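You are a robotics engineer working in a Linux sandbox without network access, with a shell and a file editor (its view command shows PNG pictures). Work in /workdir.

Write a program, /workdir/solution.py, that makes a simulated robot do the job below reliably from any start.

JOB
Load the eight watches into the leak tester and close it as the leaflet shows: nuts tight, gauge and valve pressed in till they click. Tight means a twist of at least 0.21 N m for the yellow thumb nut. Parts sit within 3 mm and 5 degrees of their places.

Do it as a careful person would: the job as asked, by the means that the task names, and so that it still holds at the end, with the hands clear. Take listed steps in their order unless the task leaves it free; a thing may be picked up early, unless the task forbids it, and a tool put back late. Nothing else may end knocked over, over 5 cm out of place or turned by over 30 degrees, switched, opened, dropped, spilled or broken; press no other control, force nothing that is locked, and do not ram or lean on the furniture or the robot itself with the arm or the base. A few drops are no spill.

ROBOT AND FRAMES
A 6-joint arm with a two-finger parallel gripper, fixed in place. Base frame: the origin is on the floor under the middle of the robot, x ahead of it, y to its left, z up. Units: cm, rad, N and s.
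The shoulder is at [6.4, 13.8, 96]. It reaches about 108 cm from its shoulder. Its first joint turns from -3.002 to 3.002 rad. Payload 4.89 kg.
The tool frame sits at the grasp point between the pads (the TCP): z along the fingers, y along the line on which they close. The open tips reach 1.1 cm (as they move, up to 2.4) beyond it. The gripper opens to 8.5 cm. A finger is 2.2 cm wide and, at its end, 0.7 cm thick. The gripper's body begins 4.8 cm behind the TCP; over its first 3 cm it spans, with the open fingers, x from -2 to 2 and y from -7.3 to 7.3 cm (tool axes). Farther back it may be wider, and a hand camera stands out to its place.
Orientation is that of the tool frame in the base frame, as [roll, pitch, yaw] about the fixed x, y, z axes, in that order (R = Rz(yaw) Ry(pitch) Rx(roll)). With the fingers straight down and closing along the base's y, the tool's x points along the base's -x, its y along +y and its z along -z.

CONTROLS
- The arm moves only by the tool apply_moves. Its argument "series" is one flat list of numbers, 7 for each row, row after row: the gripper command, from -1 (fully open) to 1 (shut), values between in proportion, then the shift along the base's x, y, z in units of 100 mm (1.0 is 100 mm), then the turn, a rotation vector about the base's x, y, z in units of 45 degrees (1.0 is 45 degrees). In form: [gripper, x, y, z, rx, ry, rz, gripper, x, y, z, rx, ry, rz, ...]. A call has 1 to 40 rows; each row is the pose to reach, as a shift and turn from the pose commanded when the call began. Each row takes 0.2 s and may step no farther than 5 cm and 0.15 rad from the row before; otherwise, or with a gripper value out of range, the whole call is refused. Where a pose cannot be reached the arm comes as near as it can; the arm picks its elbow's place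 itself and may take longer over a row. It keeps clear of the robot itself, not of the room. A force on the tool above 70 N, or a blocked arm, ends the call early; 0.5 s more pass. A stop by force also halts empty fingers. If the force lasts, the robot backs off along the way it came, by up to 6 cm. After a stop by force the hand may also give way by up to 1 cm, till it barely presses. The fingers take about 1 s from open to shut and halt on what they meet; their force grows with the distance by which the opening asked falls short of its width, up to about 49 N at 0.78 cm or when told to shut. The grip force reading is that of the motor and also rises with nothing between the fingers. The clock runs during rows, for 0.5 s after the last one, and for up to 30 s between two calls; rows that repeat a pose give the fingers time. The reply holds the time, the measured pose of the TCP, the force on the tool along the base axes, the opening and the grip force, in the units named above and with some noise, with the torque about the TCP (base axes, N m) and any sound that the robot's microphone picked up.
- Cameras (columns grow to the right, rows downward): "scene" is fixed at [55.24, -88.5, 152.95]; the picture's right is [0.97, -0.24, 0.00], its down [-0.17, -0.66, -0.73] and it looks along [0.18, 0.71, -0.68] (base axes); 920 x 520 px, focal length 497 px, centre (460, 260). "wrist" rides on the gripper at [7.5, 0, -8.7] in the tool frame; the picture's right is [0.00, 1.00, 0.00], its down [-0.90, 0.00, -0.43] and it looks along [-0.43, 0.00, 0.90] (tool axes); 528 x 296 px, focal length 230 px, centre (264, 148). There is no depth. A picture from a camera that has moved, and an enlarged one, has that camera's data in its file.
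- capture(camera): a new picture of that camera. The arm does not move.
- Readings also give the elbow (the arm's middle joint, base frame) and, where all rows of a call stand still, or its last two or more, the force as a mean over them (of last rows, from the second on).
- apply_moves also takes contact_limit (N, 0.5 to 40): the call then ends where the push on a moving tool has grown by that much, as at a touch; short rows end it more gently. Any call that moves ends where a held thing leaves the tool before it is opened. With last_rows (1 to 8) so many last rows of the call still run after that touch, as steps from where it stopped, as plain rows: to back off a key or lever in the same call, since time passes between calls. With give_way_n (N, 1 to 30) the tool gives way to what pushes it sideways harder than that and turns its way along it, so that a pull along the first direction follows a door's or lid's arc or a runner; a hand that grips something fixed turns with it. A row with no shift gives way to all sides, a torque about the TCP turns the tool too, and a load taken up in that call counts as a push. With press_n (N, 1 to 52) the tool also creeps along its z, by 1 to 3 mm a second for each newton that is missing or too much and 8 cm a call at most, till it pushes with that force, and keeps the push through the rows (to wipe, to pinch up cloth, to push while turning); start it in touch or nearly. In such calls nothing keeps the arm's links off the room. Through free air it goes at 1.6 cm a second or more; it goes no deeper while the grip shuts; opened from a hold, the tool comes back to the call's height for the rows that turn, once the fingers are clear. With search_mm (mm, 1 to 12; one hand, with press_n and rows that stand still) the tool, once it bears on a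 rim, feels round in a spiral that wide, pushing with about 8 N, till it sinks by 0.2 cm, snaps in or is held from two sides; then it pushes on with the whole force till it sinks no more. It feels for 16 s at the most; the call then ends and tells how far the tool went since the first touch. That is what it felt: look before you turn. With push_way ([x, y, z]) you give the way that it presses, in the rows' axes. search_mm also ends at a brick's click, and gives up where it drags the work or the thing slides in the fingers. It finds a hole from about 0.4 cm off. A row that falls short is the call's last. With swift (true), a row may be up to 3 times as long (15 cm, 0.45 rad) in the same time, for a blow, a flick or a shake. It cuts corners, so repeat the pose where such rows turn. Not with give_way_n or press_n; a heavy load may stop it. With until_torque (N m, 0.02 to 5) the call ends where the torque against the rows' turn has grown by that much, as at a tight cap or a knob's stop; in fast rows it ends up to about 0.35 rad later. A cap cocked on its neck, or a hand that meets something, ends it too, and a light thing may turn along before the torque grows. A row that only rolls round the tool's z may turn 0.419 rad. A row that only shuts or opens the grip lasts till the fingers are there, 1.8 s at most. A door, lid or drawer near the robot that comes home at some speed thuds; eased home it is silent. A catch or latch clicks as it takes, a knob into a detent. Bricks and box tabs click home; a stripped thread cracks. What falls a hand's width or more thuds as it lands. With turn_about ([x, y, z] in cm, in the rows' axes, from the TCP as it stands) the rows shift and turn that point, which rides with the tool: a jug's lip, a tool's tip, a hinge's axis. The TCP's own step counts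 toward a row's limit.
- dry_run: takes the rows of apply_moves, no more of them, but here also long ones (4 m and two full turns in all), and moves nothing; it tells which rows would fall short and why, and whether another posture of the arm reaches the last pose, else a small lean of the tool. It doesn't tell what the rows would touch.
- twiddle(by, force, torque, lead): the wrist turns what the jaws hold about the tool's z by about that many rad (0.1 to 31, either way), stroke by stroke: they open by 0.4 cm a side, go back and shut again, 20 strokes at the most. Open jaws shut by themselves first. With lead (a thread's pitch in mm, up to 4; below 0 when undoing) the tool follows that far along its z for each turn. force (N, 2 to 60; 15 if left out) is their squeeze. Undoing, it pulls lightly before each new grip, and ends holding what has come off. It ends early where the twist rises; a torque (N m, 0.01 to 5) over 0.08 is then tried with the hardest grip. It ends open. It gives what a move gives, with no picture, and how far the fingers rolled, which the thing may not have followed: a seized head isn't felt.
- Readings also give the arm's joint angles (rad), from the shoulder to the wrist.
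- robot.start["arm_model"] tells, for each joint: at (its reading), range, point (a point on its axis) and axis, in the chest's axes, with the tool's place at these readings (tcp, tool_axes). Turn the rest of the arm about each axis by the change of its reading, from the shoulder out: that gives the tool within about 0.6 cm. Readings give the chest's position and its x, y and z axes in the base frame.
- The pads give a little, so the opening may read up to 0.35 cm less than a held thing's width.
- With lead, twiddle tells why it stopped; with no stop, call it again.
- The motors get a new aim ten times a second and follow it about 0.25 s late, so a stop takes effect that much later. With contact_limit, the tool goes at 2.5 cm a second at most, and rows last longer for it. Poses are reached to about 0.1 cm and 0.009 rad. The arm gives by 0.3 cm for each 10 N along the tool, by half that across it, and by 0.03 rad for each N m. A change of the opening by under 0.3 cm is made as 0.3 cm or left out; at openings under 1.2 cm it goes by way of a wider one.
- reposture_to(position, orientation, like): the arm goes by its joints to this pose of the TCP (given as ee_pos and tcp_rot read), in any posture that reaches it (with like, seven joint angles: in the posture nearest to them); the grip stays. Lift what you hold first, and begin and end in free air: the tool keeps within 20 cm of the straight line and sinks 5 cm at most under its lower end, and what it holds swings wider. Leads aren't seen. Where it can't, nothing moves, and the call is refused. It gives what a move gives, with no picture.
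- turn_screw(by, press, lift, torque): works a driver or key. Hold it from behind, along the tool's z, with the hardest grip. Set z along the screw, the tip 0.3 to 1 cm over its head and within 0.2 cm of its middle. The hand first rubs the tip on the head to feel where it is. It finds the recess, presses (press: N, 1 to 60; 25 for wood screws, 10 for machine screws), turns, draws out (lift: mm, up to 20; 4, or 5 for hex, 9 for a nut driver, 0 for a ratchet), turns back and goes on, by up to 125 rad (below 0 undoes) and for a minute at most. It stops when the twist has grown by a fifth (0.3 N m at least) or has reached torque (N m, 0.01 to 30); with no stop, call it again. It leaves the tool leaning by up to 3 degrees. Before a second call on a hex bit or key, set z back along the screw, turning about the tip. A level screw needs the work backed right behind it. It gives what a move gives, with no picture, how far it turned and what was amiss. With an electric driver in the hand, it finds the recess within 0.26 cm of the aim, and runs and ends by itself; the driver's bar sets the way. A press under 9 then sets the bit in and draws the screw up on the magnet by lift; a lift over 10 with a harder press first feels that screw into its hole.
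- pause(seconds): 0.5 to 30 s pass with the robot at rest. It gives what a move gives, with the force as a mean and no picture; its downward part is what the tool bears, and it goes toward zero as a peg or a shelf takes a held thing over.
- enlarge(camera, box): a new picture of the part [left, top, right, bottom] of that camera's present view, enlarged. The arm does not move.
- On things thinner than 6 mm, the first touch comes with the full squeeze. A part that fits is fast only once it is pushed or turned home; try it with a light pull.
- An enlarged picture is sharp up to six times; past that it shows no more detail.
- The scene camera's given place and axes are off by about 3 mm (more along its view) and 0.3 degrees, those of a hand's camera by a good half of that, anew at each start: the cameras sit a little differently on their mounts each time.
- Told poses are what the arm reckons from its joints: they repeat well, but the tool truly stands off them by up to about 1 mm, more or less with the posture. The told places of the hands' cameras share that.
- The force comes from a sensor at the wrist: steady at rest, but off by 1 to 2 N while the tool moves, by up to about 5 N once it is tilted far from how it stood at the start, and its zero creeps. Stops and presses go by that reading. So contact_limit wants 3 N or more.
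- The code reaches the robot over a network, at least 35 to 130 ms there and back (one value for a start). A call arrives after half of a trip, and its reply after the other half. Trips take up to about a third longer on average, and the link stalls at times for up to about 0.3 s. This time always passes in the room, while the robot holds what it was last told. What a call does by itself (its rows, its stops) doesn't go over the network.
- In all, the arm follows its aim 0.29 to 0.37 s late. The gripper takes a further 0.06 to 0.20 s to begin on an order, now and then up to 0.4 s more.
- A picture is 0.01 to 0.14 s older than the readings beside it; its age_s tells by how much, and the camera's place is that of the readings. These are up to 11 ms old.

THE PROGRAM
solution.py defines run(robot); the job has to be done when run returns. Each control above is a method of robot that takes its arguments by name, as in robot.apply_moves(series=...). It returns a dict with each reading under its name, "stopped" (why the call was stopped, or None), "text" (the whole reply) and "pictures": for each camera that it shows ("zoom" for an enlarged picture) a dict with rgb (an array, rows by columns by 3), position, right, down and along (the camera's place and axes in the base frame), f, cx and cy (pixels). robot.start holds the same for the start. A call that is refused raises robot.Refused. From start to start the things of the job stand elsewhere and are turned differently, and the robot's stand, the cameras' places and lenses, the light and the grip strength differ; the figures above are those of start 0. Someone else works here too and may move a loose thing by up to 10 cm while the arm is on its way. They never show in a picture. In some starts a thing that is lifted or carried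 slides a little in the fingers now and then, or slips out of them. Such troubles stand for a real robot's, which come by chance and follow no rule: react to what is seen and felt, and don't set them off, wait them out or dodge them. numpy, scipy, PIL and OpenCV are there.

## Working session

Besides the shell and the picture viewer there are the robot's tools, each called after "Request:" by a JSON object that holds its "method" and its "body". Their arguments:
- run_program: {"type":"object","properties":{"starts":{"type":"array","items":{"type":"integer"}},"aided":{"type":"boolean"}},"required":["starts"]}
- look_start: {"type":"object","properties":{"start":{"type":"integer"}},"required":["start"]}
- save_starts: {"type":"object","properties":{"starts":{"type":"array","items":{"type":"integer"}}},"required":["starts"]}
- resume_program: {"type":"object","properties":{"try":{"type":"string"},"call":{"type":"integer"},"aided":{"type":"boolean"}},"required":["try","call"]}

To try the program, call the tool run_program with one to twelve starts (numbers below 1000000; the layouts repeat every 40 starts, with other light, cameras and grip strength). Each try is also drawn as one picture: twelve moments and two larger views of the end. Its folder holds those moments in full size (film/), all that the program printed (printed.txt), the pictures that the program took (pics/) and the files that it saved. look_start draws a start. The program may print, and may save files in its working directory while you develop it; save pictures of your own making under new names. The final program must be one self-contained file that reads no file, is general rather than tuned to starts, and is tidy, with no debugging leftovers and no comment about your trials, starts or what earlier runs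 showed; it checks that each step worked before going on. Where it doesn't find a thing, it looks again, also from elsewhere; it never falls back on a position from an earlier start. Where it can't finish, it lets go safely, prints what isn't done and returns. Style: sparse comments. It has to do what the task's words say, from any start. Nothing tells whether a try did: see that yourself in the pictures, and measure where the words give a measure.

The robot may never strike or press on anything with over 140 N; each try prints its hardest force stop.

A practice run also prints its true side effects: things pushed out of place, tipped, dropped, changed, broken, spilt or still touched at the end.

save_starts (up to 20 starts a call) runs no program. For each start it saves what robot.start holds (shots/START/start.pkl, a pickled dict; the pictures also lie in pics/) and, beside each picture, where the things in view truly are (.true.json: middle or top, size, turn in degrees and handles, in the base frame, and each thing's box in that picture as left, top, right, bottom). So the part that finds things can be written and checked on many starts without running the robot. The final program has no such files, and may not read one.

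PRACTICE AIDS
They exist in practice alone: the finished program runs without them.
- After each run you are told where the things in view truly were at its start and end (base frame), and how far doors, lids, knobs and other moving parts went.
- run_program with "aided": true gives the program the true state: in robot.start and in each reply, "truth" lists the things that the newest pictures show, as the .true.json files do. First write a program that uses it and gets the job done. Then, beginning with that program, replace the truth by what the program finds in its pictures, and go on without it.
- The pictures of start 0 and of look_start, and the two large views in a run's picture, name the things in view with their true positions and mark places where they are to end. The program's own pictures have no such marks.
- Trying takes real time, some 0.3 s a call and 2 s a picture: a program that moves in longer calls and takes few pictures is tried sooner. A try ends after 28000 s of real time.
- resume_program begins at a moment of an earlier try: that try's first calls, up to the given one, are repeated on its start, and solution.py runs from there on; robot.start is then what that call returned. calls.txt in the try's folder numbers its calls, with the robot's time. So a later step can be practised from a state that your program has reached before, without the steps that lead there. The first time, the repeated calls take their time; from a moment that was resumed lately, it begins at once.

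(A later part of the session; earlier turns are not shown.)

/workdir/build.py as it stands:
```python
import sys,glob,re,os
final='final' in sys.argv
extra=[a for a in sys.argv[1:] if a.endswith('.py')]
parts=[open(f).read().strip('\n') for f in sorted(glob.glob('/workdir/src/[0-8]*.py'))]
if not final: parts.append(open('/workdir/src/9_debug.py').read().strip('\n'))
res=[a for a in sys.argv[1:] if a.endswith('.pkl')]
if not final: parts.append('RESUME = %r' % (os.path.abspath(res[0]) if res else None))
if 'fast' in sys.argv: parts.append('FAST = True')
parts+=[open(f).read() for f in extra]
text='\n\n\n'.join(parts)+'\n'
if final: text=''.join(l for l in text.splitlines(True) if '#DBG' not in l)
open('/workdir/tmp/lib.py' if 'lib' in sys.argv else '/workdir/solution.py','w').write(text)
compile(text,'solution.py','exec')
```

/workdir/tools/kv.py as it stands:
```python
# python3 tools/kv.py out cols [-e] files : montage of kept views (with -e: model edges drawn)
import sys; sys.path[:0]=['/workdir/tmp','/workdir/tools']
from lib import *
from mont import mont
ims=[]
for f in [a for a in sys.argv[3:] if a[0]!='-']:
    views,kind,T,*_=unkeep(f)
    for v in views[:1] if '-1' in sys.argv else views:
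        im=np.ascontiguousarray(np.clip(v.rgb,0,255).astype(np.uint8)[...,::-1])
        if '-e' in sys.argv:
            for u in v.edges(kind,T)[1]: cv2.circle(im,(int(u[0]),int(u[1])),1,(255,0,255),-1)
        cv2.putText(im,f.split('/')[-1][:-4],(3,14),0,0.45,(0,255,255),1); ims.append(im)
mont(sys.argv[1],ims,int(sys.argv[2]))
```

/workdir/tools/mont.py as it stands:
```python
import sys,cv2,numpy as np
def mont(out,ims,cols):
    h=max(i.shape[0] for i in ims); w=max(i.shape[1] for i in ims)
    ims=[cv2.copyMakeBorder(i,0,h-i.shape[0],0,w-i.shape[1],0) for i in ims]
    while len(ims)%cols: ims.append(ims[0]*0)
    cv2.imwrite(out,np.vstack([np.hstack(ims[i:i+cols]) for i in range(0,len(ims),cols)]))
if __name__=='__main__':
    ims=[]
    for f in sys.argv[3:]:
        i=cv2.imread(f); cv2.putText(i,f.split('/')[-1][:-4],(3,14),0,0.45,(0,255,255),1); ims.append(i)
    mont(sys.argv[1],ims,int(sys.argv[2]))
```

```bash
cd /workdir && cat tmp/drop.py; cat tmp/cfg4.py; grep -n "66\.[0-9]* -2[01]\.\|67\.[0-9]* -20\." runs/037_start169/log.txt | grep -v "  move" | cut -c1-220 | head -60; grep -n "DRAG" runs/037_start169/log.txt | head -3
```

```text
import random
RNG = random.Random()
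_go = Hand.go
DROPS = Counter()


def test_go(self, *goals, **options):
    """Practice only: lets go on purpose on the way to the tester, to exercise the recovery."""
    if self.held and len(goals) > 6 and self.bench.on_tester(goals[-1][:3, 3], 3.0):
        kind = self.held.kind
        key = kind, len(self.bench.fitted)
        if not DROPS:
            RNG.seed(SEED + int(abs(self.bench.base[:2, 3]).sum()))
            DROPS[None] = 1
        DROPS[key] += 1
        if DROPS[key] == 1 and RNG.random() < CHANCE.get(kind, 0):
            over = [k for k, T in enumerate(goals) if self.bench.on_tester((T @ self.held.pose)[:3, 3], 0.0)]
            k = RNG.choice(over) if over and RNG.random() < OVER else RNG.randrange(1, len(goals))
            _go(self, *goals[:k + 1], **options)
            if kind in SMALL and RNG.random() < TUMBLE:
                T = self.arm.aim
                S = about(T[:3, 3], T[:3, 1] * RNG.choice((-1, 1)) * RNG.uniform(0.3, 0.7)) @ T
                self.arm.move(self.arm.within(self.raised(S) if not self.bench.on_tester(T[:3, 3], 10) else self.raised(shifted(S, UP * 2))))
            self.arm.grip = max(-1.0, 1 - (self.held.width + 1.6) / 4.23)
            self.arm.move(*goals[k + 1:k + 3] if self.arm.aim is goals[k] else [self.arm.aim], rest=4, pace=2.5)
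            log("TESTDROP", kind)
            raise Slipped
    return _go(self, *goals, **options)


Hand.go = test_go
_choose = Job.choose


def test_choose(self, kind, goals):
    for p in [p for p in self.bench.loose if p.inspected and tilt_of(p.pose) > 0.5 and p.kind == kind == "watch" and not self.bench.on_tester(p.middle, 1.0)]:
        plan = self.planner.direct(p, goals) or self.planner.indirect(p, goals)
        log("TESTRIGHT", p, plan is not None)
        if plan:
            return plan
    return _choose(self, kind, goals)


Job.choose = test_choose
SEED, OVER, TUMBLE = 77, 0.9, 0.0
CHANCE = {"watch": 0.4, "spacer": 0.4, "disc": 0.3}
_steps = Job.steps
Job.steps = lambda self: _steps(self)[:7]
34:   watch[67.52 -20.57 74.00 y0.9 t0.0] s0.72 c1.00 n100 r1.00 
287:plan watch[67.42 -20.63 73.99 y0.3 t0.0] s0.72 c1.00 n100 final tool [67.42 -20.63 76.46 y-179.7 t180.0] cost 0.79 0.8 goal [84.84 -18.45 77.19 y-0.3 t0.0]
291:close watch[67.40 -20.70 73.99 y0.3 t0.0] s0.88 c1.00 n100 was [67.42 -20.63 73.99 y0.3 t0.0]
296:gripped watch[67.45 -20.67 73.97 y0.8 t0.2] s0.88 c1.00 n88 free [0.02 -0.00 -0.03 y0.2 t0.3] in tool [-0.01 0.02 -0.04 y-0.5 t0.3]
312:INSPECT [ 66.6 -21.4  74.7] 2 watch[66.77 -21.51 75.08 y-27.5 t178.9] s0.70 c1.00 n135 TRUTH []
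315:TESTRIGHT watch[66.77 -21.51 75.08 y-27.5 t178.9] s0.70 c1.00 n135 False
441:TESTRIGHT watch[66.77 -21.51 75.08 y-27.5 t178.9] s0.70 c1.00 n135 False
464:TESTRIGHT watch[66.77 -21.51 75.08 y-27.5 t178.9] s0.70 c1.00 n135 False
488:TESTRIGHT watch[66.77 -21.51 75.08 y-27.5 t178.9] s0.70 c1.00 n135 False
511:TESTRIGHT watch[66.77 -21.51 75.08 y-27.5 t178.9] s0.70 c1.00 n135 False
536:TESTRIGHT watch[66.77 -21.51 75.08 y-27.5 t178.9] s0.70 c1.00 n135 False
559:TESTRIGHT watch[66.77 -21.51 75.08 y-27.5 t178.9] s0.70 c1.00 n135 False
584:TESTRIGHT watch[66.77 -21.51 75.08 y-27.5 t178.9] s0.70 c1.00 n135 False
585:forget watch[66.77 -21.51 75.08 y-27.5 t178.9] s0.70 c1.00 n135
586:DRAG watch[66.77 -21.51 75.08 y-27.5 t178.9] s0.70 c1.00 n135 [2.4492936e-16 4.0000000e+00 0.0000000e+00]
605:INSPECT [ 66.7 -21.5  74.9] 2 watch[66.70 -21.50 75.08 y-29.4 t178.5] s0.84 c1.00 n134 TRUTH []
606:forget watch[66.70 -21.50 75.08 y-29.4 t178.5] s0.84 c1.00 n134
607:DRAG watch[66.70 -21.50 75.08 y-29.4 t178.5] s0.84 c1.00 n134 [-7.34788079e-16 -4.00000000e+00  0.00000000e+00]
627:INSPECT [ 66.6 -21.6  74.9] 2 watch[66.65 -21.54 75.05 y-27.2 t178.2] s0.80 c1.00 n133 TRUTH []
628:forget watch[66.65 -21.54 75.05 y-27.2 t178.2] s0.80 c1.00 n133
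629:DRAG watch[66.65 -21.54 75.05 y-27.2 t178.2] s0.80 c1.00 n133 [-1.53073373  3.69551813  0.        ]
630:DRAG watch[66.65 -21.54 75.05 y-27.2 t178.2] s0.80 c1.00 n133 [-1.53073373 -3.69551813  0.        ]
631:DRAG watch[66.65 -21.54 75.05 y-27.2 t178.2] s0.80 c1.00 n133 [-3.69551813 -1.53073373  0.        ]
632:DRAG watch[66.65 -21.54 75.05 y-27.2 t178.2] s0.80 c1.00 n133 [ 1.53073373 -3.69551813  0.        ]
633:DRAG watch[66.65 -21.54 75.05 y-27.2 t178.2] s0.80 c1.00 n133 [1.53073373 3.69551813 0.        ]
634:DRAG watch[66.65 -21.54 75.05 y-27.2 t178.2] s0.80 c1.00 n133 [-2.82842712  2.82842712  0.        ]
635:DRAG watch[66.65 -21.54 75.05 y-27.2 t178.2] s0.80 c1.00 n133 [-4.0000000e+00  4.8985872e-16  0.0000000e+00]
636:DRAG watch[66.65 -21.54 75.05 y-27.2 t178.2] s0.80 c1.00 n133 [-2.82842712 -2.82842712  0.        ]
637:DRAG watch[66.65 -21.54 75.05 y-27.2 t178.2] s0.80 c1.00 n133 [-3.69551813  1.53073373  0.        ]
638:DRAG watch[66.65 -21.54 75.05 y-27.2 t178.2] s0.80 c1.00 n133 [4. 0. 0.]
639:DRAG watch[66.65 -21.54 75.05 y-27.2 t178.2] s0.80 c1.00 n133 [ 2.82842712 -2.82842712  0.        ]
640:DRAG watch[66.65 -21.54 75.05 y-27.2 t178.2] s0.80 c1.00 n133 [2.82842712 2.82842712 0.        ]
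641:DRAG watch[66.65 -21.54 75.05 y-27.2 t178.2] s0.80 c1.00 n133 [ 3.69551813 -1.53073373  0.        ]
642:DRAG watch[66.65 -21.54 75.05 y-27.2 t178.2] s0.80 c1.00 n133 [3.69551813 1.53073373 0.        ]
586:DRAG watch[66.77 -21.51 75.08 y-27.5 t178.9] s0.70 c1.00 n135 [2.4492936e-16 4.0000000e+00 0.0000000e+00]
607:DRAG watch[66.70 -21.50 75.08 y-29.4 t178.5] s0.84 c1.00 n134 [-7.34788079e-16 -4.00000000e+00  0.00000000e+00]
629:DRAG watch[66.65 -21.54 75.05 y-27.2 t178.2] s0.80 c1.00 n133 [-1.53073373  3.69551813  0.        ]
```

```bash
cd /workdir && ls runs/037_start169 | head -30; ls runs/037_start169/film; cat runs/037_start169/printed.txt
```

```text
c031.pkl
c051.pkl
c087.pkl
c317.pkl
c384.pkl
c406.pkl
calls.txt
film
film.png
k001_calib_base.pkl
k002_scout_base.pkl
k003_scout_base.pkl
k004_scout_base.pkl
k005_scout_base.pkl
k006_scout_base.pkl
k007_scout_base.pkl
k008_wide_ring.pkl
k009_close_ring.pkl
k010_grip_ring.pkl
k011_hand_ring.pkl
k012_hand_ring.pkl
k013_placed_ring.pkl
k014_wide_disc.pkl
k015_close_disc.pkl
k016_wide_disc.pkl
k017_wide_disc.pkl
k018_close_disc.pkl
k019_grip_disc.pkl
k020_hand_disc.pkl
k021_placed_disc.pkl
00_0s.png
01_39s.png
02_80s.png
03_141s.png
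04_209s.png
05_300s.png
06_420s.png
07_583s.png
08_773s.png
09_952s.png
10_1122s.png
11_1311s.png
A watch slipped out of the fingers.
A watch slipped out of the fingers.
A spacer slipped out of the fingers.
Stopped: no watch could be found or reached. Not done: upper watches, upper spacer.
```

```bash
cd /workdir && sed -n 584,628p runs/037_start169/log.txt | cut -c1-260; python3 build.py lib; ls runs/037_start169 | grep -i "inspect"; grep "^   " runs/037_start169/log.txt | head -24 | cut -c1-100
```

```text
TESTRIGHT watch[66.77 -21.51 75.08 y-27.5 t178.9] s0.70 c1.00 n135 False
forget watch[66.77 -21.51 75.08 y-27.5 t178.9] s0.70 c1.00 n135
DRAG watch[66.77 -21.51 75.08 y-27.5 t178.9] s0.70 c1.00 n135 [2.4492936e-16 4.0000000e+00 0.0000000e+00]
  move 3 {} [ 81.29 -22.43 105.96] [81.28, -22.43, 105.96] [1.0, 0.3, -1.9] 0.0 None 
  move 18 {} [ 66.76 -21.5   79.41] [66.76, -21.53, 79.36] [0.2, 0.5, -0.4] 0.0 None 
  move 7 {'contact_limit': 10.0} [ 66.76 -21.5   76.61] [66.78, -21.53, 77.49] [0.5, 0.1, 0.7] 0.0 stopped in row 7: the force on the tool changed by as much as was aske 
  move 25 {'press_n': 8.0, 'push_way': [0.0, 0.0, -1.0]} [ 66.76 -17.5   77.49] [66.75, -17.48, 77.07] [0.1, 0.2, -1.8] 0.0 None 
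  move 6 {'press_n': 2.0, 'push_way': [0.0, 0.0, -1.0]} [ 66.75 -17.48  77.07] [66.75, -17.5, 76.37] [-0.9, -0.3, 0.3] 0.0 None 
  move 2 {} [ 66.75 -17.5   79.41] [66.74, -17.49, 79.35] [-0.1, 0.5, -1.1] 0.0 None 
  move 5 {} [ 66.75 -17.5   89.73] [66.74, -17.48, 89.73] [0.6, -0.3, -1.5] 0.0 None 
  move 3 {} [ 66.75 -17.49  89.73] [66.74, -17.48, 89.72] [0.7, -0.2, -1.8] 5.0 None 
SEARCH watch 1
  move 15 {} [ 81.29 -22.43 105.96] [81.25, -22.42, 105.92] [-0.2, -0.1, -2.1] 5.0 None 
changes []
  move 15 {} [ 64.27 -21.45 100.16] [64.28, -21.48, 100.2] [0.7, -0.4, -1.1] 5.0 None 
  move 5 {} [ 59.91 -21.44  95.14] [59.93, -21.43, 95.08] [0.6, 0.0, -1.4] 5.0 None 
  move 26 {} [ 69.4  -25.45  95.14] [69.4, -25.46, 95.12] [-0.4, 0.2, -1.8] 5.0 None 
  move 7 {} [ 71.42 -26.3   95.14] [71.45, -26.26, 95.15] [0.2, 0.2, -1.1] 5.0 None 
  move 17 {} [ 71.45 -22.43  95.14] [71.45, -22.4, 95.14] [-0.7, -0.5, -1.5] 5.0 None 
  move 17 {} [ 71.47 -18.56  95.14] [71.5, -18.61, 95.14] [-0.5, -0.3, -1.2] 5.0 None 
  move 10 {} [ 71.48 -16.74  95.14] [71.47, -16.73, 95.13] [-0.2, -1.2, -0.1] 5.0 None 
INSPECT [ 66.7 -21.5  74.9] 2 watch[66.70 -21.50 75.08 y-29.4 t178.5] s0.84 c1.00 n134 TRUTH []
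forget watch[66.70 -21.50 75.08 y-29.4 t178.5] s0.84 c1.00 n134
DRAG watch[66.70 -21.50 75.08 y-29.4 t178.5] s0.84 c1.00 n134 [-7.34788079e-16 -4.00000000e+00  0.00000000e+00]
  move 3 {} [ 71.48 -16.74  95.14] [71.47, -16.74, 95.12] [-0.3, -1.3, -0.3] 0.0 None 
  move 18 {} [ 67.56 -20.63  89.82] [67.51, -20.65, 89.83] [-0.7, -0.5, -0.8] 0.0 None 
  move 9 {} [ 66.69 -21.5   79.44] [66.7, -21.47, 79.45] [-0.1, 0.1, -0.4] 0.0 None 
  move 8 {'contact_limit': 10.0} [ 66.69 -21.5   76.64] [66.75, -21.48, 77.47] [0.2, 0.3, -0.2] 0.0 stopped in row 8: the force on the tool changed by as much as was aske 
  move 25 {'press_n': 8.0, 'push_way': [0.0, 0.0, -1.0]} [ 66.69 -25.49  77.47] [66.67, -25.51, 77.16] [-1.1, 0.4, -1.9] 0.0 None 
  move 6 {'press_n': 2.0, 'push_way': [0.0, 0.0, -1.0]} [ 66.67 -25.51  77.16] [66.67, -25.5, 76.41] [0.1, -0.4, -0.9] 0.0 None 
  move 2 {} [ 66.67 -25.5   79.44] [66.68, -25.5, 79.5] [-0.5, -0.5, -2.0] 0.0 None 
  move 5 {} [ 66.67 -25.5   89.73] [66.65, -25.48, 89.71] [-0.1, -0.1, -2.1] 0.0 None 
  move 3 {} [ 66.66 -25.49  89.72] [66.66, -25.48, 89.7] [-0.3, -0.1, -2.1] 5.0 None 
SEARCH watch 1
  move 16 {} [ 81.29 -22.43 105.96] [81.29, -22.42, 105.97] [-1.0, 0.1, -1.9] 5.0 None 
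changes []
  move 15 {} [ 64.2  -21.44 100.16] [64.28, -21.49, 100.19] [0.3, -1.1, -0.4] 5.0 None 
  move 5 {} [ 59.82 -21.52  95.14] [59.86, -21.51, 95.16] [0.5, 0.3, -1.3] 5.0 None 
  move 26 {} [ 69.31 -25.53  95.15] [69.26, -25.53, 95.21] [-0.8, 0.0, -1.7] 5.0 None 
  move 7 {} [ 71.32 -26.38  95.14] [71.36, -26.39, 95.15] [-1.9, -0.5, -2.1] 5.0 None 
  move 17 {} [ 69.04 -20.76  95.15] [68.96, -20.75, 95.15] [-0.2, -0.5, -1.4] 5.0 None 
  move 17 {} [ 66.76 -15.14  95.14] [66.76, -15.13, 95.14] [-0.3, -1.5, -0.7] 5.0 None 
  move 3 {} [ 66.62 -14.81  95.14] [66.62, -14.83, 95.15] [0.4, -1.5, -0.9] 5.0 None 
INSPECT [ 66.6 -21.6  74.9] 2 watch[66.65 -21.54 75.05 y-27.2 t178.2] s0.80 c1.00 n133 TRUTH []
forget watch[66.65 -21.54 75.05 y-27.2 t178.2] s0.80 c1.00 n133
k026_inspect_watch.pkl
k028_inspect_watch.pkl
k029_inspect_watch.pkl
k033_inspect_watch.pkl
k035_inspect_watch.pkl
k036_inspect_watch.pkl
k038_inspect_watch.pkl
k043_inspect_watch.pkl
k068_inspect_watch.pkl
k079_inspect_spacer.pkl
k129_inspect_watch.pkl
k132_inspect_watch.pkl
   barrel[85.42 4.30 73.98 y0.4 t0.3] s0.93 c1.00 n276 r1.23 
   block[62.35 -24.39 74.01 y0.1 t0.0] s1.00 c1.00 n84 r1.22 
   disc[66.54 22.49 74.01 y54.4 t0.0] s1.00 c1.00 n200 r1.30 
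   disc[68.22 2.13 74.00 y-0.5 t0.0] s0.94 c1.00 n200 r1.24 
   lid[86.31 -38.47 74.00 y16.4 t0.0] s0.92 c1.00 n178 r1.18 
   nut[70.55 -53.40 74.00 y46.6 t0.0] s0.81 c1.00 n105 r1.11 
   nut[85.03 -66.84 74.00 y-3.0 t0.0] s0.80 c1.00 n93 r1.10 
   nut[61.38 -58.41 74.00 y39.5 t0.0] s0.78 c1.00 n100 r1.08 
   ring[86.79 23.41 75.35 y0.0 t0.8] s0.85 c1.00 n182 r1.13 
   spacer[60.45 -13.91 74.00 y0.0 t0.0] s0.75 c1.00 n84 r1.05 
   spacer[67.00 -11.67 74.00 y-0.0 t0.0] s0.75 c1.00 n87 r1.05 
   valve[55.75 -24.51 74.62 y53.8 t82.4] s0.47 c1.00 n91 r0.74 
   watch[69.69 -59.68 74.00 y106.3 t0.0] s0.73 c1.00 n100 r1.03 
   watch[67.52 -20.57 74.00 y0.9 t0.0] s0.72 c1.00 n100 r1.00 
   watch[65.67 -33.78 74.00 y73.4 t0.0] s0.70 c1.00 n100 r1.00 
   watch[69.72 -43.79 74.00 y107.2 t0.0] s0.66 c1.00 n100 r0.96 
   watch[64.67 -72.83 73.99 y58.9 t0.0] s0.65 c1.00 n100 r0.95 
   watch[79.59 -56.00 73.99 y75.4 t0.0] s0.62 c1.00 n100 r0.92 
   watch[62.69 -40.69 73.99 y47.0 t0.0] s0.59 c1.00 n100 r0.89 
   watch[87.24 -57.89 74.00 y3.4 t0.0] s0.57 c1.00 n100 r0.87
    step()
    ~~~~^^
    self.fill(self.pockets)
    ~~~~~~~~~^^^^^^^^^^^^^^
```

```bash
cd /workdir && python3 tools/kv.py tmp/a.png 2 runs/037_start169/k132_inspect_watch.pkl; sed -n 285,315p runs/037_start169/log.txt | cut -c1-200
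```

```text
disc now False disc[80.93 -18.40 76.80 y89.7 t0.0] s0.66 c1.00 n117 same 0.67 [0.03 0.01 0.01 y-0.1 t0.0]

plan watch[67.42 -20.63 73.99 y0.3 t0.0] s0.72 c1.00 n100 final tool [67.42 -20.63 76.46 y-179.7 t180.0] cost 0.79 0.8 goal [84.84 -18.45 77.19 y-0.3 t0.0]
  move 15 {} [ 67.42 -20.63  89.73] [67.42, -20.59, 89.74] [0.4, -0.2, -0.2] 4.67 None 
  move 3 {} [ 67.42 -20.62  89.73] [67.42, -20.59, 89.74] [0.5, 0.0, 0.0] 5.47 None 
  move 4 {'contact_limit': 6.0} [ 67.42 -20.63  79.96] [67.39, -20.67, 79.94] [-0.1, 0.2, 1.0] 5.47 None 
close watch[67.40 -20.70 73.99 y0.3 t0.0] s0.88 c1.00 n100 was [67.42 -20.63 73.99 y0.3 t0.0]
  move 1 {} [ 67.4  -20.7   79.46] [67.41, -20.66, 79.45] [0.5, -1.0, 0.0] 5.47 None 
  move 7 {'contact_limit': 5.0} [ 67.4  -20.7   76.46] [67.43, -20.7, 76.39] [0.8, 0.0, -0.1] 5.47 None 
  move 3 {} [ 67.4  -20.7   76.46] [67.44, -20.7, 76.4] [0.8, 0.3, 0.4] 3.88 None 
closed 3.88 18.3
gripped watch[67.45 -20.67 73.97 y0.8 t0.2] s0.88 c1.00 n88 free [0.02 -0.00 -0.03 y0.2 t0.3] in tool [-0.01 0.02 -0.04 y-0.5 t0.3]
crown 2.8 side -1
  move 10 {} [ 74.37 -19.81  85.16] [74.37, -19.81, 85.14] [0.5, 0.1, -0.9] 3.88 None 
  move 5 {} [ 74.37 -19.81  85.16] [74.36, -19.81, 85.14] [0.4, 0.3, -0.5] 5.47 None 
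TESTDROP watch
SLIPPED watch [74.38 -19.78 82.71 y0.3 t0.2] 649.8 5.47 0.1 
SEARCH watch 1
  move 17 {} [ 81.29 -22.43 105.96] [81.28, -22.46, 105.98] [-0.1, 0.0, -0.6] 5.47 None 
changes []
  move 15 {} [ 71.89 -19.73 100.16] [71.9, -19.75, 100.2] [0.6, 0.1, 0.7] 5.47 None 
  move 6 {} [ 59.83 -21.36  95.  ] [59.87, -21.32, 95.01] [1.2, 0.5, -0.1] 5.47 None 
  move 26 {} [ 69.32 -25.37  95.  ] [69.29, -25.37, 95.04] [-0.2, -0.1, -0.8] 5.47 None 
  move 7 {} [ 71.33 -26.22  95.  ] [71.3, -26.24, 94.97] [-0.8, 0.0, -1.5] 5.47 None 
  move 17 {} [ 71.35 -22.35  95.  ] [71.38, -22.34, 95.0] [-0.7, -0.6, 0.1] 5.47 None 
  move 17 {} [ 71.38 -18.48  95.  ] [71.38, -18.53, 94.97] [0.5, -1.0, 0.3] 5.47 None 
  move 10 {} [ 71.4  -16.66  95.  ] [71.4, -16.68, 94.99] [-0.1, -0.9, -0.1] 5.47 None 
INSPECT [ 66.6 -21.4  74.7] 2 watch[66.77 -21.51 75.08 y-27.5 t178.9] s0.70 c1.00 n135 TRUTH []
  move 11 {} [ 81.29 -22.43 105.96] [81.25, -22.43, 106.0] [0.5, 0.5, -0.8] 5.47 None 
disc now True disc[80.94 -18.40 76.80 y89.8 t0.0] s0.64 c1.00 n116 same 0.64 [0.03 -0.00 0.01 y0.1 t0.0]
TESTRIGHT watch[66.77 -21.51 75.08 y-27.5 t178.9] s0.70 c1.00 n135 False
```

View /workdir/tmp/a.png

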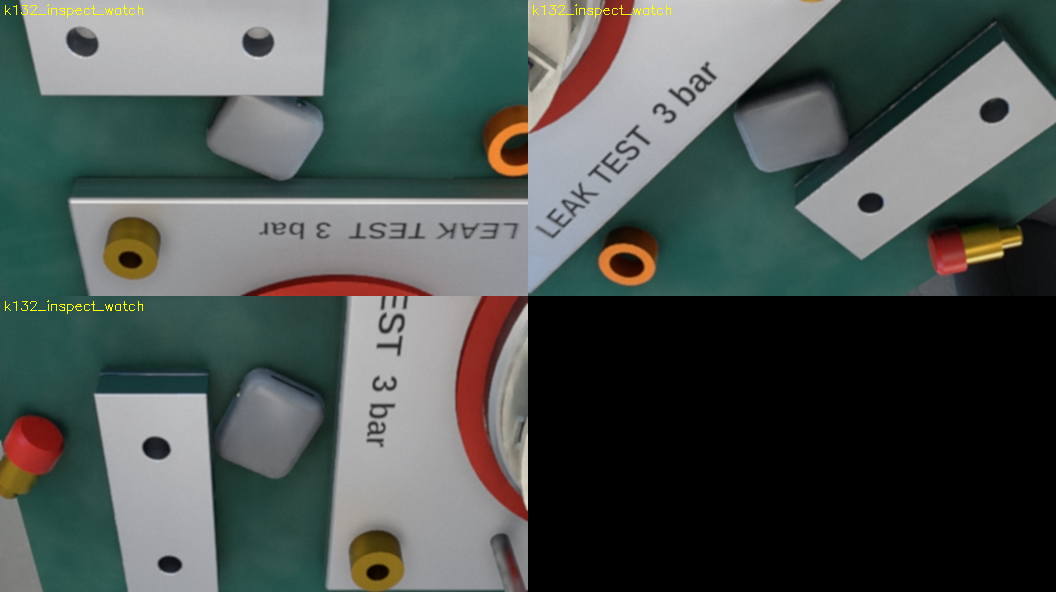

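```bash
cd /workdir && grep -n "def crown_side" -A32 src/2_vision.py; grep -v "^  move" runs/037_start172/log.txt | grep -v "^   " | cut -c1-190 | sed -n 14,110p
```

```text
347:def crown_side(view, T):
348-    """1 if a watch has its crown on its +x side, else -1; the camera faces one of its long sides."""
349-    side = np.sign(carry(inverse(T), view.eye)[0])
350-    y, z = np.meshgrid(np.linspace(0.25, 1.15, 21), np.linspace(0.45, 0.75, 7))
351-    patch = view.sample(view.rgb, view.project(carry(T, np.dstack([side * (1.65 + 0 * y), side * y, z]))))
352-    flanks = np.stack([patch[:, :4].mean(1), patch[:, -4:].mean(1)])
353-    contrast = np.linalg.norm(patch[:, 8:13].mean(1) - flanks, axis=2).min(0).mean()
354-    log("crown %.1f side %d" % (contrast, side))  #DBG
355-    return side if contrast > 13 else -side
356-
357-
358-# Colour, height, and the radii between which the colour is present and absent.
359-CUES = {"base": ("bare", 1.6, (0, 10.5), (16, 18)), "ring": ("red", 1.6, (6.8, 7.8), (0, 5.5)),
360-        "lid": ("blue", 1.3, (0, 7.2), (7.8, 9.5)), "disc": ("bare", 0.4, (0, 6.2), (6.8, 7.8)),
361-        "block": ("bare", 1.8, (0, 2.4), (5.6, 6.4)), "nut": ("gold", 1.5, (0.5, 1.3), (2.2, 2.8)),
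362-        "spacer": ("orange", 0.9, (0.6, 1.2), (1.9, 2.4)), "valve": ("red", 1.2, (0, 0.8), (1.7, 2.6)),
363-        "watch": ("grey", 0.8, (0, 1.6), (2.7, 3.3)), "gauge": ("bare", 2.4, (0, 1.8), (3.4, 4.0)),
364-        "barrel": (None, 7.0, (6.9, 7.4), (7.7, 8.2))}
365-
366-
367-def seeds(view, kind, bench, unknown):
368-    colour, height, present, absent = CUES[kind]
369-    step = 0.5 if kind in ("base", "lid") else 0.25
370-    image = view.mask(colour) if colour else np.log(view.rgb[..., 0] + 15)
371-    layers, places = view.plan(np.dstack([image * unknown, unknown]), bench + height, step)
372-    n = int(max(present[1], absent[1]) / step) + 1
373-    r = np.hypot(*np.mgrid[-n:n + 1, -n:n + 1]) * step
374-
375-    def mean(low, high):
376-        kernel = ((r >= low) & (r <= high)).astype(np.float32)
377-        total, share = cv2.split(cv2.filter2D(layers, -1, kernel / kernel.sum(), borderType=cv2.BORDER_CONSTANT))
378-        return total / np.maximum(share, 0.05), share
379-
in hand ring[81.03 -3.46 77.80 y-29.9 t0.4] s0.78 c0.85 n109 same 0.76 of 0.88 change [-0.01 0.02 0.03 y0.2 t0.2] 
lowered [-0.01 0.04 0.71 y-0.1 t0.3] [0.1, -0.4, 0.7]
placed ring[81.00 -3.30 75.53 y-30.0 t0.6] s0.91 c0.98 n107 [-0.10 0.17 -0.07 y-0.0 t0.6]

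===== lower disc call 52 time 98.8 cpu 13

plan disc[71.98 19.86 74.00 y0.4 t0.1] s0.98 c1.00 n200 final tool [71.97 19.86 77.25 y-179.6 t179.9] cost 0.41 0.8 goal [81.00 -3.50 76.80 y0.0 t0.0]
close disc[72.00 19.83 74.03 y0.3 t0.0] s0.97 c1.00 n254 was [72.02 19.85 74.01 y0.2 t0.1]
closed 2.4 39.4
gripped disc[72.03 19.88 74.02 y0.3 t0.1] s0.93 c1.00 n198 free [0.00 -0.00 -0.00 y0.0 t0.0] in tool [0.00 0.01 -0.04 y-0.1 t0.0]
in hand disc[81.07 -3.53 83.10 y-0.1 t0.4] s0.91 c1.00 n191 same 0.90 of 0.93 change [0.01 0.00 -0.01 y-0.0 t0.1] 
lowered [-0.00 0.04 0.03 y0.3 t0.1] [-0.2, -0.1, 0.9]
placed disc[80.97 -3.46 76.82 y0.3 t0.1] s0.91 c1.00 n241 [-0.03 0.04 0.02 y0.3 t0.1]

===== lower watches call 74 time 134.6 cpu 15
disc now False disc[80.99 -3.43 76.82 y0.3 t0.1] s0.80 c1.00 n188 same 0.85 [0.01 0.03 0.01 y0.0 t0.0]

plan watch[64.34 -46.31 73.99 y130.2 t0.0] s0.73 c0.83 n100 final tool [64.34 -46.31 76.46 y130.2 t180.0] cost 0.46 0.8 goal [80.95 0.44 77.21 y90.3 t0.1]
close watch[64.44 -46.35 73.99 y130.9 t0.0] s0.00 c0.00 n0 was [64.44 -46.35 73.99 y130.9 t0.0]
forget watch[64.44 -46.35 73.99 y130.9 t0.0] s0.73 c0.83 n100
DOUBT watch[64.44 -46.35 73.99 y130.9 t0.0] s0.73 c0.83 n100
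disc now True disc[80.97 -3.46 76.82 y0.4 t0.1] s0.81 c1.00 n189 same 0.81 [-0.00 0.00 0.01 y0.0 t0.0]

plan watch[71.98 -41.29 73.98 y60.5 t0.2] s0.72 c1.00 n100 final tool [71.99 -41.29 76.45 y-119.5 t179.8] cost 0.48 0.8 goal [84.88 -3.44 77.22 y0.3 t0.1]
close watch[71.99 -41.32 74.00 y60.4 t0.2] s0.94 c1.00 n100 was [71.98 -41.29 73.98 y60.5 t0.2]
closed 3.87 17.6
gripped watch[72.01 -41.31 74.01 y60.5 t0.2] s0.99 c1.00 n83 free [0.00 -0.00 -0.00 y-0.0 t0.1] in tool [-0.01 0.01 -0.01 y0.1 t0.1]
crown 40.5 side -1
TESTDROP watch
SLIPPED watch [80.92 0.43 82.48 y90.5 t0.1] 183.6 5.47 0.0 
SEARCH watch 1
changes [[81.2, -0.1, 77.0]]
INSPECT [81.2 -0.1 78.1] 1 watch[81.16 0.09 77.41 y75.4 t5.2] s0.79 c0.94 n300 TRUTH []
disc now True disc[80.95 -3.48 76.82 y-0.0 t0.1] s0.78 c1.00 n170 same 0.76 [-0.02 -0.02 0.01 y-0.4 t0.0]

plan watch[81.16 0.09 77.41 y75.4 t5.2] s0.79 c0.94 n300 RELAY tool [80.93 0.12 80.23 y-103.9 t172.0] cost 2.14 0.8 goal [76.00 16.00 74.00 y75.6 t0.0]
close watch[81.14 0.10 77.39 y75.4 t5.2] s0.94 c1.00 n89 was [81.16 0.09 77.41 y75.4 t5.2]
closed 3.87 17.9
gripped watch[81.16 0.11 77.42 y75.3 t5.1] s0.88 c1.00 n68 free [-0.05 -0.01 0.05 y-0.4 t0.2] in tool [0.03 0.00 -0.05 y0.2 t0.1]
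in hand watch[76.02 16.00 87.26 y75.0 t0.8] s0.98 c1.00 n87 same 0.97 of 0.88 change [0.08 0.01 -0.07 y0.2 t0.7] 
lowered [-0.01 -0.03 0.05 y-0.3 t0.2] [1.0, -1.0, -0.1]
disc now True disc[80.96 -3.44 76.82 y0.3 t0.1] s0.79 c1.00 n189 same 0.81 [-0.02 0.02 0.01 y-0.0 t0.0]
disc now False disc[80.96 -3.45 76.82 y0.3 t0.1] s0.80 c1.00 n189 same 0.83 [-0.02 0.01 0.01 y0.0 t0.0]

plan watch[76.00 16.00 74.00 y75.6 t0.0] s0.00 c0.00 n0 final tool [76.00 16.00 76.47 y-104.4 t180.0] cost 0.53 0.8 goal [84.88 -3.44 77.22 y0.3 t0.1]
close watch[76.03 15.99 73.99 y75.5 t0.1] s0.97 c1.00 n100 was [75.99 16.00 74.00 y75.5 t0.0]
closed 3.87 17.9
gripped watch[76.03 16.00 74.02 y75.4 t0.1] s0.98 c1.00 n86 free [-0.01 -0.00 0.01 y-0.1 t0.1] in tool [0.02 0.01 0.00 y0.0 t0.3]
crown 2.4 side -1
in hand watch[84.88 -3.45 78.97 y0.1 t1.8] s0.88 c1.00 n84 same 0.12 of 0.98 change [0.02 0.00 -0.46 y0.1 t1.6] SLID
in hand watch[84.87 -3.45 79.43 y0.1 t0.8] s0.93 c1.00 n84 same 0.90 of 0.98 change [0.01 -0.00 -0.01 y0.1 t0.5] 
lowered [0.01 -0.01 -0.03 y-0.2 t0.2] [0.0, -0.3, 0.1]
placed watch[84.78 -3.45 77.24 y0.3 t3.2] s0.90 c1.00 n100 [-0.10 -0.01 0.02 y-0.0 t3.3]
disc now False disc[80.96 -3.46 76.82 y0.3 t0.1] s0.76 c1.00 n164 same 0.78 [-0.01 0.00 0.01 y-0.0 t0.0]

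plan watch[61.41 -35.82 73.99 y78.3 t0.0] s0.72 c0.99 n100 final tool [61.41 -35.82 76.46 y78.3 t180.0] cost 0.71 0.8 goal [80.95 0.44 77.21 y90.3 t0.1]
close watch[61.49 -35.92 73.99 y77.8 t0.1] s0.97 c0.94 n100 was [61.41 -35.82 73.99 y78.3 t0.0]
closed 3.87 17.5
gripped watch[61.49 -35.96 73.99 y77.9 t0.2] s0.98 c1.00 n84 free [-0.01 0.00 -0.01 y0.0 t0.2] in tool [0.00 0.01 -0.01 y0.1 t0.2]
crown 1.9 side 1
TESTDROP watch
SLIPPED watch [77.77 -12.08 86.66 y-92.1 t0.1] 320.6 5.47 0.0 heard: thud
SEARCH watch 1
changes []
disc now True disc[80.94 -3.45 76.82 y0.3 t0.1] s0.78 c1.00 n165 same 0.76 [-0.03 0.01 0.01 y-0.0 t0.0]

plan watch[68.41 -34.06 73.99 y96.2 t0.1] s0.67 c1.00 n100 final tool [68.41 -34.06 76.46 y96.2 t179.9] cost 0.62 0.8 goal [80.95 0.44 77.21 y90.3 t0.1]
close watch[68.26 -34.13 73.98 y96.2 t0.1] s0.90 c0.78 n100 was [68.41 -34.06 73.99 y96.2 t0.1]
close watch[68.27 -34.15 73.97 y96.3 t0.1] s1.00 c0.89 n100 was [68.26 -34.13 73.98 y96.2 t0.1]
closed 3.87 18.5
gripped watch[68.27 -34.20 74.00 y96.8 t0.3] s0.99 c1.00 n83 free [-0.00 0.00 0.00 y-0.1 t0.3] in tool [-0.03 0.01 -0.06 y-0.3 t0.3]
crown 3.0 side 1
in hand watch[81.02 -7.37 79.36 y-89.6 t0.3] s0.93 c1.00 n83 same 0.93 of 0.99 change [-0.01 0.00 0.00 y-0.1 t0.0] 
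lowered [0.00 0.02 0.22 y-0.3 t0.2] [0.8, 0.2, 1.3]
placed watch[80.97 -7.45 77.17 y-89.5 t0.2] s0.97 c0.83 n100 [0.09 -0.03 -0.04 y0.2 t0.3]
disc now False disc[80.97 -3.45 76.82 y0.4 t0.1] s0.76 c1.00 n141 same 0.75 [-0.00 0.01 0.01 y0.1 t0.0]

plan watch[69.37 -18.48 74.00 y85.4 t0.0] s0.70 c1.00 n100 final tool [69.37 -18.48 76.47 y85.4 t180.0] cost 0.73 0.8 goal [80.95 0.44 77.21 y90.3 t0.1]
close watch[69.23 -18.53 74.00 y86.1 t0.1] s0.98 c1.00 n100 was [69.25 -18.52 73.99 y85.6 t0.0]
closed 3.87 18.6
gripped watch[69.25 -18.57 74.02 y86.1 t0.1] s0.99 c1.00 n83 free [0.01 -0.00 0.01 y0.0 t0.1] in tool [-0.06 0.01 -0.05 y-0.1 t0.2]
crown 2.1 side 1
TESTDROP watch
SLIPPED watch [78.70 -3.18 83.49 y55.2 t0.2] 390.5 5.47 0.0 
SEARCH watch 1
changes [[73.2, -3.6, 77.0]]
INSPECT [73.2 -3.6 76.9] 2 watch[72.37 -3.45 77.37 y89.9 t155.8] s0.84 c1.00 n144 TRUTH []
disc now True disc[80.93 -3.51 76.82 y0.2 t0.1] s0.74 c1.00 n141 same 0.74 [-0.05 -0.05 0.01 y-0.1 t0.0]

plan watch[72.37 -3.45 77.37 y89.9 t155.8] s0.84 c1.00 n144 RELAY tool [73.23 -3.44 78.52 y-0.2 t145.6] cost 2.88 0.8 goal [65.75 13.58 75.69 y149.9 t63.0]
close watch[72.32 -3.46 77.43 y90.2 t155.5] s0.85 c1.00 n33 was [72.37 -3.45 77.37 y89.9 t155.8]
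closed 3.28 18.2
gripped watch[72.32 -3.46 77.43 y90.2 t155.5] s0.00 c0.00 n0 free [0.00 0.00 0.00 y0.0 t0.0] in tool [-0.00 0.00 -0.01 y0.0 t0.2]
in hand watch[65.82 13.56 89.04 y148.5 t63.3] s0.82 c1.00 n44 same 0.64 of 0.00 change [-0.08 -0.02 0.01 y-3.5 t0.6] SLID
in hand watch[65.97 13.48 89.05 y179.5 t62.7] s0.70 c1.00 n44 same 0.64 of 0.00 change [0.07 0.08 0.02 y2.6 t0.5] SLID
lowered [-0.01 0.03 -0.02 y-0.1 t0.2] [2.5, -1.2, -0.2]
SEARCH watch 1
```

```bash
cd /workdir && grep -v "^  move" runs/037_start172/log.txt | grep -v "^   " | grep -v "^disc now\|^closed\|^close \|^$" | cut -c1-170 | sed -n 66,125p; cat runs/03*/log.txt | grep "^crown" | awk '{print int($2/3)*3}' | sort -n | uniq -c
```

```text
in hand watch[65.97 13.48 89.05 y179.5 t62.7] s0.70 c1.00 n44 same 0.64 of 0.00 change [0.07 0.08 0.02 y2.6 t0.5] SLID
lowered [-0.01 0.03 -0.02 y-0.1 t0.2] [2.5, -1.2, -0.2]
SEARCH watch 1
changes []
placed watch[84.81 -3.46 77.18 y0.2 t0.5] s0.96 c1.00 n100 [-0.07 -0.03 -0.03 y-0.1 t0.5]
placed watch[80.98 -7.42 77.19 y-89.5 t0.7] s0.95 c0.96 n100 [0.06 -0.02 -0.02 y0.2 t0.7]
plan watch[65.93 12.48 73.99 y-1.3 t0.0] s0.94 c1.00 n100 final tool [65.93 12.48 76.46 y178.7 t180.0] cost 0.60 0.8 goal [80.95 0.44 77.21 y90.3 t0.1]
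gripped watch[66.01 12.46 74.00 y-1.1 t0.1] s0.99 c1.00 n86 free [0.00 -0.00 -0.00 y-0.0 t0.1] in tool [0.04 0.01 -0.02 y-0.2 t0.1]
crown 59.5 side -1
in hand watch[81.00 0.45 79.37 y90.4 t0.5] s0.97 c1.00 n86 same 0.95 of 0.99 change [-0.01 -0.00 -0.01 y-0.1 t0.2] 
lowered [0.02 -0.01 0.16 y-0.3 t0.2] [0.7, -1.0, 0.8]
placed watch[80.94 0.46 77.14 y90.1 t0.1] s0.95 c0.89 n100 [0.02 0.01 -0.07 y-0.2 t0.1]
plan watch[62.04 -20.36 74.00 y81.9 t0.0] s0.64 c1.00 n100 final tool [62.04 -20.36 76.47 y81.9 t180.0] cost 0.67 0.8 goal [77.08 -3.48 77.20 y-179.7 t0.1]
gripped watch[61.87 -20.40 74.01 y81.9 t0.2] s0.99 c1.00 n83 free [0.00 0.00 0.01 y-0.0 t0.1] in tool [-0.05 0.01 -0.05 y0.0 t0.1]
crown 14.2 side 1
in hand watch[77.06 -3.50 78.85 y-179.6 t0.6] s0.89 c1.00 n85 same 0.20 of 0.99 change [0.01 -0.00 -0.59 y0.0 t0.3] SLID
in hand watch[77.07 -3.48 79.42 y-179.5 t0.6] s0.92 c1.00 n84 same 0.92 of 0.99 change [-0.01 -0.00 -0.01 y0.1 t0.2] 
lowered [0.02 0.05 -0.01 y0.1 t0.3] [0.0, -0.5, 0.2]
placed watch[76.98 -3.49 77.23 y-179.4 t3.1] s0.98 c1.00 n100 [0.09 0.01 0.03 y0.3 t3.2]
===== lower spacer call 287 time 551.6 cpu 57
plan spacer[65.48 30.78 74.00 y0.1 t0.0] s0.94 c1.00 n86 final tool [65.48 30.78 76.65 y-149.9 t180.0] cost 0.41 0.8 goal [81.00 -3.50 78.40 y-45.0 t0.0]
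gripped spacer[65.55 30.78 74.01 y0.7 t0.1] s0.99 c1.00 n69 free [-0.00 -0.00 0.01 y0.0 t0.1] in tool [-0.01 0.02 -0.02 y-0.3 t0.4]
in hand spacer[81.01 -3.52 83.12 y-45.0 t0.3] s0.99 c1.00 n69 same 0.97 of 0.99 change [0.01 0.01 -0.02 y0.0 t0.3] 
lowered [0.07 -0.01 -0.00 y-0.0 t0.2] [0.6, -0.9, 0.2]
placed spacer[80.95 -3.51 78.34 y-45.0 t0.5] s0.97 c1.00 n62 [-0.03 -0.04 -0.06 y-0.0 t0.5]
===== upper disc call 306 time 589.5 cpu 59
plan disc[65.04 48.75 74.00 y77.1 t0.1] s0.99 c1.00 n200 final tool [65.04 48.75 77.25 y167.1 t179.9] cost 0.44 0.8 goal [81.00 -3.50 79.60 y90.0 t0.0]
gripped disc[65.11 48.76 74.03 y77.2 t0.1] s0.93 c1.00 n197 free [0.00 0.00 0.01 y0.0 t0.0] in tool [-0.06 0.00 -0.02 y0.3 t0.2]
in hand disc[81.05 -3.56 83.13 y89.8 t0.3] s0.90 c1.00 n194 same 0.90 of 0.93 change [-0.00 -0.01 -0.01 y-0.0 t0.0] 
lowered [0.02 -0.04 0.03 y0.2 t0.4] [0.4, 0.3, 1.4]
placed disc[81.00 -3.51 79.62 y90.3 t0.0] s0.94 c1.00 n250 [-0.01 0.00 0.02 y0.3 t0.0]
===== upper watches call 328 time 626.0 cpu 61
plan watch[70.11 -25.47 73.98 y98.5 t0.1] s0.83 c1.00 n100 final tool [70.11 -25.47 76.45 y98.5 t179.9] cost 0.91 0.8 goal [77.10 -3.53 80.01 y-179.7 t0.0]
gripped watch[70.12 -25.52 74.01 y98.2 t0.1] s0.99 c1.00 n83 free [0.00 -0.00 0.01 y0.1 t0.1] in tool [-0.03 0.01 0.04 y0.3 t0.2]
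crown 1.5 side 1
TESTDROP watch
SLIPPED watch [82.80 -6.67 83.49 y-11.2 t0.3] 648.6 5.47 0.1 
SEARCH watch 1
changes [[83.1, -7.6, 77.0]]
INSPECT [82.9 -7.1 80.8] 2 watch[83.01 -7.33 80.32 y171.7 t0.9] s0.84 c1.00 n300 TRUTH []
plan watch[83.01 -7.33 80.32 y171.7 t0.9] s0.84 c1.00 n300 final tool [83.04 -7.36 82.79 y171.7 t179.1] cost 1.44 0.45 goal [77.10 -3.53 80.01 y-179.7 t0.0]
gripped watch[83.08 -7.35 80.32 y171.8 t0.9] s0.95 c1.00 n83 free [-0.01 -0.00 -0.01 y0.1 t0.2] in tool [-0.05 0.01 0.03 y-0.0 t0.0]
crown 2.5 side 1
in hand watch[84.88 -3.48 82.23 y0.3 t0.4] s0.90 c1.00 n83 same 0.90 of 0.95 change [-0.00 0.00 0.00 y-0.0 t0.2] 
lowered [-0.00 0.02 -0.05 y-0.1 t0.0] [0.7, -0.2, 1.1]
placed watch[84.76 -3.44 80.00 y0.3 t2.6] s0.94 c1.00 n100 [-0.15 0.05 -0.01 y-0.0 t2.6]
placed watch[84.79 -3.45 79.92 y0.1 t1.0] s0.95 c1.00 n100 [-0.12 0.04 -0.09 y-0.2 t1.0]
plan watch[77.15 -19.73 73.99 y154.0 t0.0] s0.79 c1.00 n100 final tool [77.15 -19.73 76.46 y154.0 t180.0] cost 0.87 0.8 goal [77.10 -3.53 80.01 y-179.7 t0.0]
gripped watch[77.21 -19.72 74.00 y153.9 t0.1] s0.99 c1.00 n86 free [-0.00 0.00 -0.00 y-0.0 t0.2] in tool [0.02 0.01 0.04 y0.0 t0.2]
crown 69.2 side 1
in hand watch[77.15 -3.53 82.27 y-179.8 t0.2] s0.94 c1.00 n86 same 0.95 of 0.99 change [0.01 -0.00 0.00 y0.2 t0.2] 
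lowered [-0.09 -0.01 0.01 y0.3 t0.3] [-0.4, -0.1, 1.3]
placed watch[77.13 -3.49 80.02 y-179.3 t0.1] s0.94 c1.00 n100 [-0.02 -0.04 0.01 y0.4 t0.1]
plan watch[67.45 -52.65 73.99 y130.4 t0.0] s0.89 c1.00 n100 final tool [67.45 -52.65 76.46 y130.4 t180.0] cost 2.02 0.25 goal [80.98 0.39 80.01 y90.3 t0.0]
gripped watch[67.51 -52.69 74.01 y130.3 t0.2] s0.98 c1.00 n83 free [0.01 -0.01 0.01 y0.2 t0.4] in tool [-0.04 0.01 0.04 y0.2 t0.2]
crown 81.8 side 1
in hand watch[80.98 0.41 82.24 y90.6 t0.2] s0.92 c1.00 n83 same 0.92 of 0.98 change [0.00 0.00 -0.00 y-0.0 t0.2] 
lowered [-0.01 -0.04 -0.06 y0.1 t0.2] [0.6, -0.3, 1.0]
placed watch[81.02 0.34 79.97 y89.6 t0.2] s0.98 c0.94 n100 [-0.05 -0.04 -0.04 y-0.7 t0.2]
plan watch[60.75 -27.83 73.98 y70.8 t0.0] s0.85 c0.95 n100 RELAY tool [60.75 -27.83 76.47 y160.8 t180.0] cost 0.76 0.8 goal [68.00 -38.00 74.00 y70.8 t0.0]
     91 0
     22 3
     13 6
      2 9
      4 12
      1 15
      2 18
      3 21
      8 24
      3 27
      4 30
      4 33
      9 36
      7 39
      2 42
      4 45
      1 48
      3 51
      3 54
      2 57
      6 60
      3 63
      2 66
      2 69
      2 72
      2 75
      3 81
      3 84
      3 87
      1 90
      1 93
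      1 108
      1 114
      1 117
      1 123
      2 135
      1 138
      1 150
```

```bash
cd /workdir && ls runs/*/k*_grip_watch.pkl | wc -l; cat src/9_debug.py; cat tools/kv.py
```

```text
1019
import pickle, time
LOG = []
FAST = False


def log(*a):
    if not LOG:
        LOG.append(open("log.txt", "w"))
    print(*a, file=LOG[0], flush=True)


def extra(state):
    known = ("time", "ee_pos", "tcp_rot", "force", "mean force", "moment", "grip_width", "grasp_force", "joint", "elbow", "chest", "stopped")
    return " | ".join(l[:200] for l in state["text"].split("\n") if not l.startswith(known))


def show(T):
    return "[%.2f %.2f %.2f y%.1f t%.1f]" % (*T[:3, 3], np.degrees(yaw_of(T)), np.degrees(tilt_of(T)))


KEPT = [0]


def keep(tag, views, *data):
    KEPT[0] += 1
    slim = [dict(rgb=np.clip(v.rgb, 0, 255).astype(np.uint8), f=v.f, cx=v.centre[0], cy=v.centre[1], position=v.eye, right=v.pose[:3, 0], down=v.pose[:3, 1], along=v.pose[:3, 2], tool=v.tool, width=2 * v.hand[0, 0, 1], level=v.level) for v in views]
    pickle.dump((slim, *data), open("k%03d_%s_%s.pkl" % (KEPT[0], tag, data[0]), "wb"))


def unkeep(path):
    slim, *data = pickle.load(open(path, "rb"))
    return [[View(p, tool=p["tool"], width=p["width"], level=p.get("level", 70.0)) for p in slim], *data]


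def truth_near(robot, kind, point):
    word = {"ring": "sealing ring", "lid": "pressure lid"}.get(kind, kind)
    near = [t for t in getattr(robot, "seen", []) if word in t["name"] and "centre" in t]
    near.sort(key=lambda t: np.linalg.norm(np.array(t["centre"]) - point))
    return "TRUTH " + str([(t["centre"], t.get("yaw"), t.get("tilt")) for t in near[:1]])


class Counted:
    def __init__(self, robot):
        self.inner, self.start, self.calls = robot, robot.start, 0
        self.Refused, self.seen, self.now = robot.Refused, [], robot.start
        if RESUME:
            self.start = pickle.load(open(RESUME, "rb"))["start"]

    def __getattr__(self, name):
        def call(**k):
            self.calls += 1
            r = getattr(self.inner, name)(**k)
            if r.get("truth"):
                self.seen = r["truth"]
            return r
        return call


def checkpoint(job, name):
    hand, bench = job.hand, job.bench
    state = dict(calls=job.robot.calls, done=job.done, lens=hand.lens, mount=hand.mount, gain=hand.gain, level=hand.level, aim=job.arm.aim, grip=job.arm.grip, start=START[0],
                 bench={k: v for k, v in vars(bench).items() if k != "loose"}, loose=[vars(f) for f in bench.loose])
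    pickle.dump(state, open("c%03d.pkl" % job.robot.calls, "wb"))
    log("\n=====", name, "call", job.robot.calls, "time", job.arm.state["time"], "cpu %.0f" % time.process_time())


START = [None]


def resumed(robot):
    if not RESUME:
        START[0] = {k: v for k, v in robot.start.items()}
        return None
    state = pickle.load(open(RESUME, "rb"))
    now, robot.start, robot.calls = getattr(robot, "now", {}), state["start"], state["calls"]
    START[0] = state["start"]
    job = Job(robot)
    job.done, hand = state["done"], job.hand
    hand.lens, hand.mount, hand.gain, job.arm.aim, job.arm.grip = (state[k] for k in ("lens", "mount", "gain", "aim", "grip"))
    if "ee_pos" in now:
        job.arm.state = now
    if job.arm.aim is None:
        job.arm.aim = job.arm.pose
    hand.level = state.get("level", 70.0)
    job.scout.bench = hand.bench = job.bench = Bench(state["bench"]["base"])
    vars(job.bench).update(state["bench"])
    for d in state["loose"]:
        job.bench.loose.append(Fit(d["kind"], d["pose"]))
        vars(job.bench.loose[-1]).update(d)
    job.planner = Planner(job.arm, job.bench)
    kinds = [k for k, _ in job.bench.fitted]
    if "lid" not in kinds and "watch" in kinds[-6:] and kinds[-1] != "disc":
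        disc = [T for kind, T in job.bench.fitted if kind == "disc"][-1]
        job.pockets = Seat("watch", [disc @ frame(heading(a) * POCKET + UP * DISC_PLATE, yaw=a) for a in np.arange(4) * PI / 2], 0.5)
    if "ee_pos" in now:
        job.scout.record()
    return job
# python3 tools/kv.py out cols [-e] files : montage of kept views (with -e: model edges drawn)
import sys; sys.path[:0]=['/workdir/tmp','/workdir/tools']
from lib import *
from mont import mont
ims=[]
for f in [a for a in sys.argv[3:] if a[0]!='-']:
    views,kind,T,*_=unkeep(f)
    for v in views[:1] if '-1' in sys.argv else views:
        im=np.ascontiguousarray(np.clip(v.rgb,0,255).astype(np.uint8)[...,::-1])
        if '-e' in sys.argv:
            for u in v.edges(kind,T)[1]: cv2.circle(im,(int(u[0]),int(u[1])),1,(255,0,255),-1)
        cv2.putText(im,f.split('/')[-1][:-4],(3,14),0,0.45,(0,255,255),1); ims.append(im)
mont(sys.argv[1],ims,int(sys.argv[2]))
```

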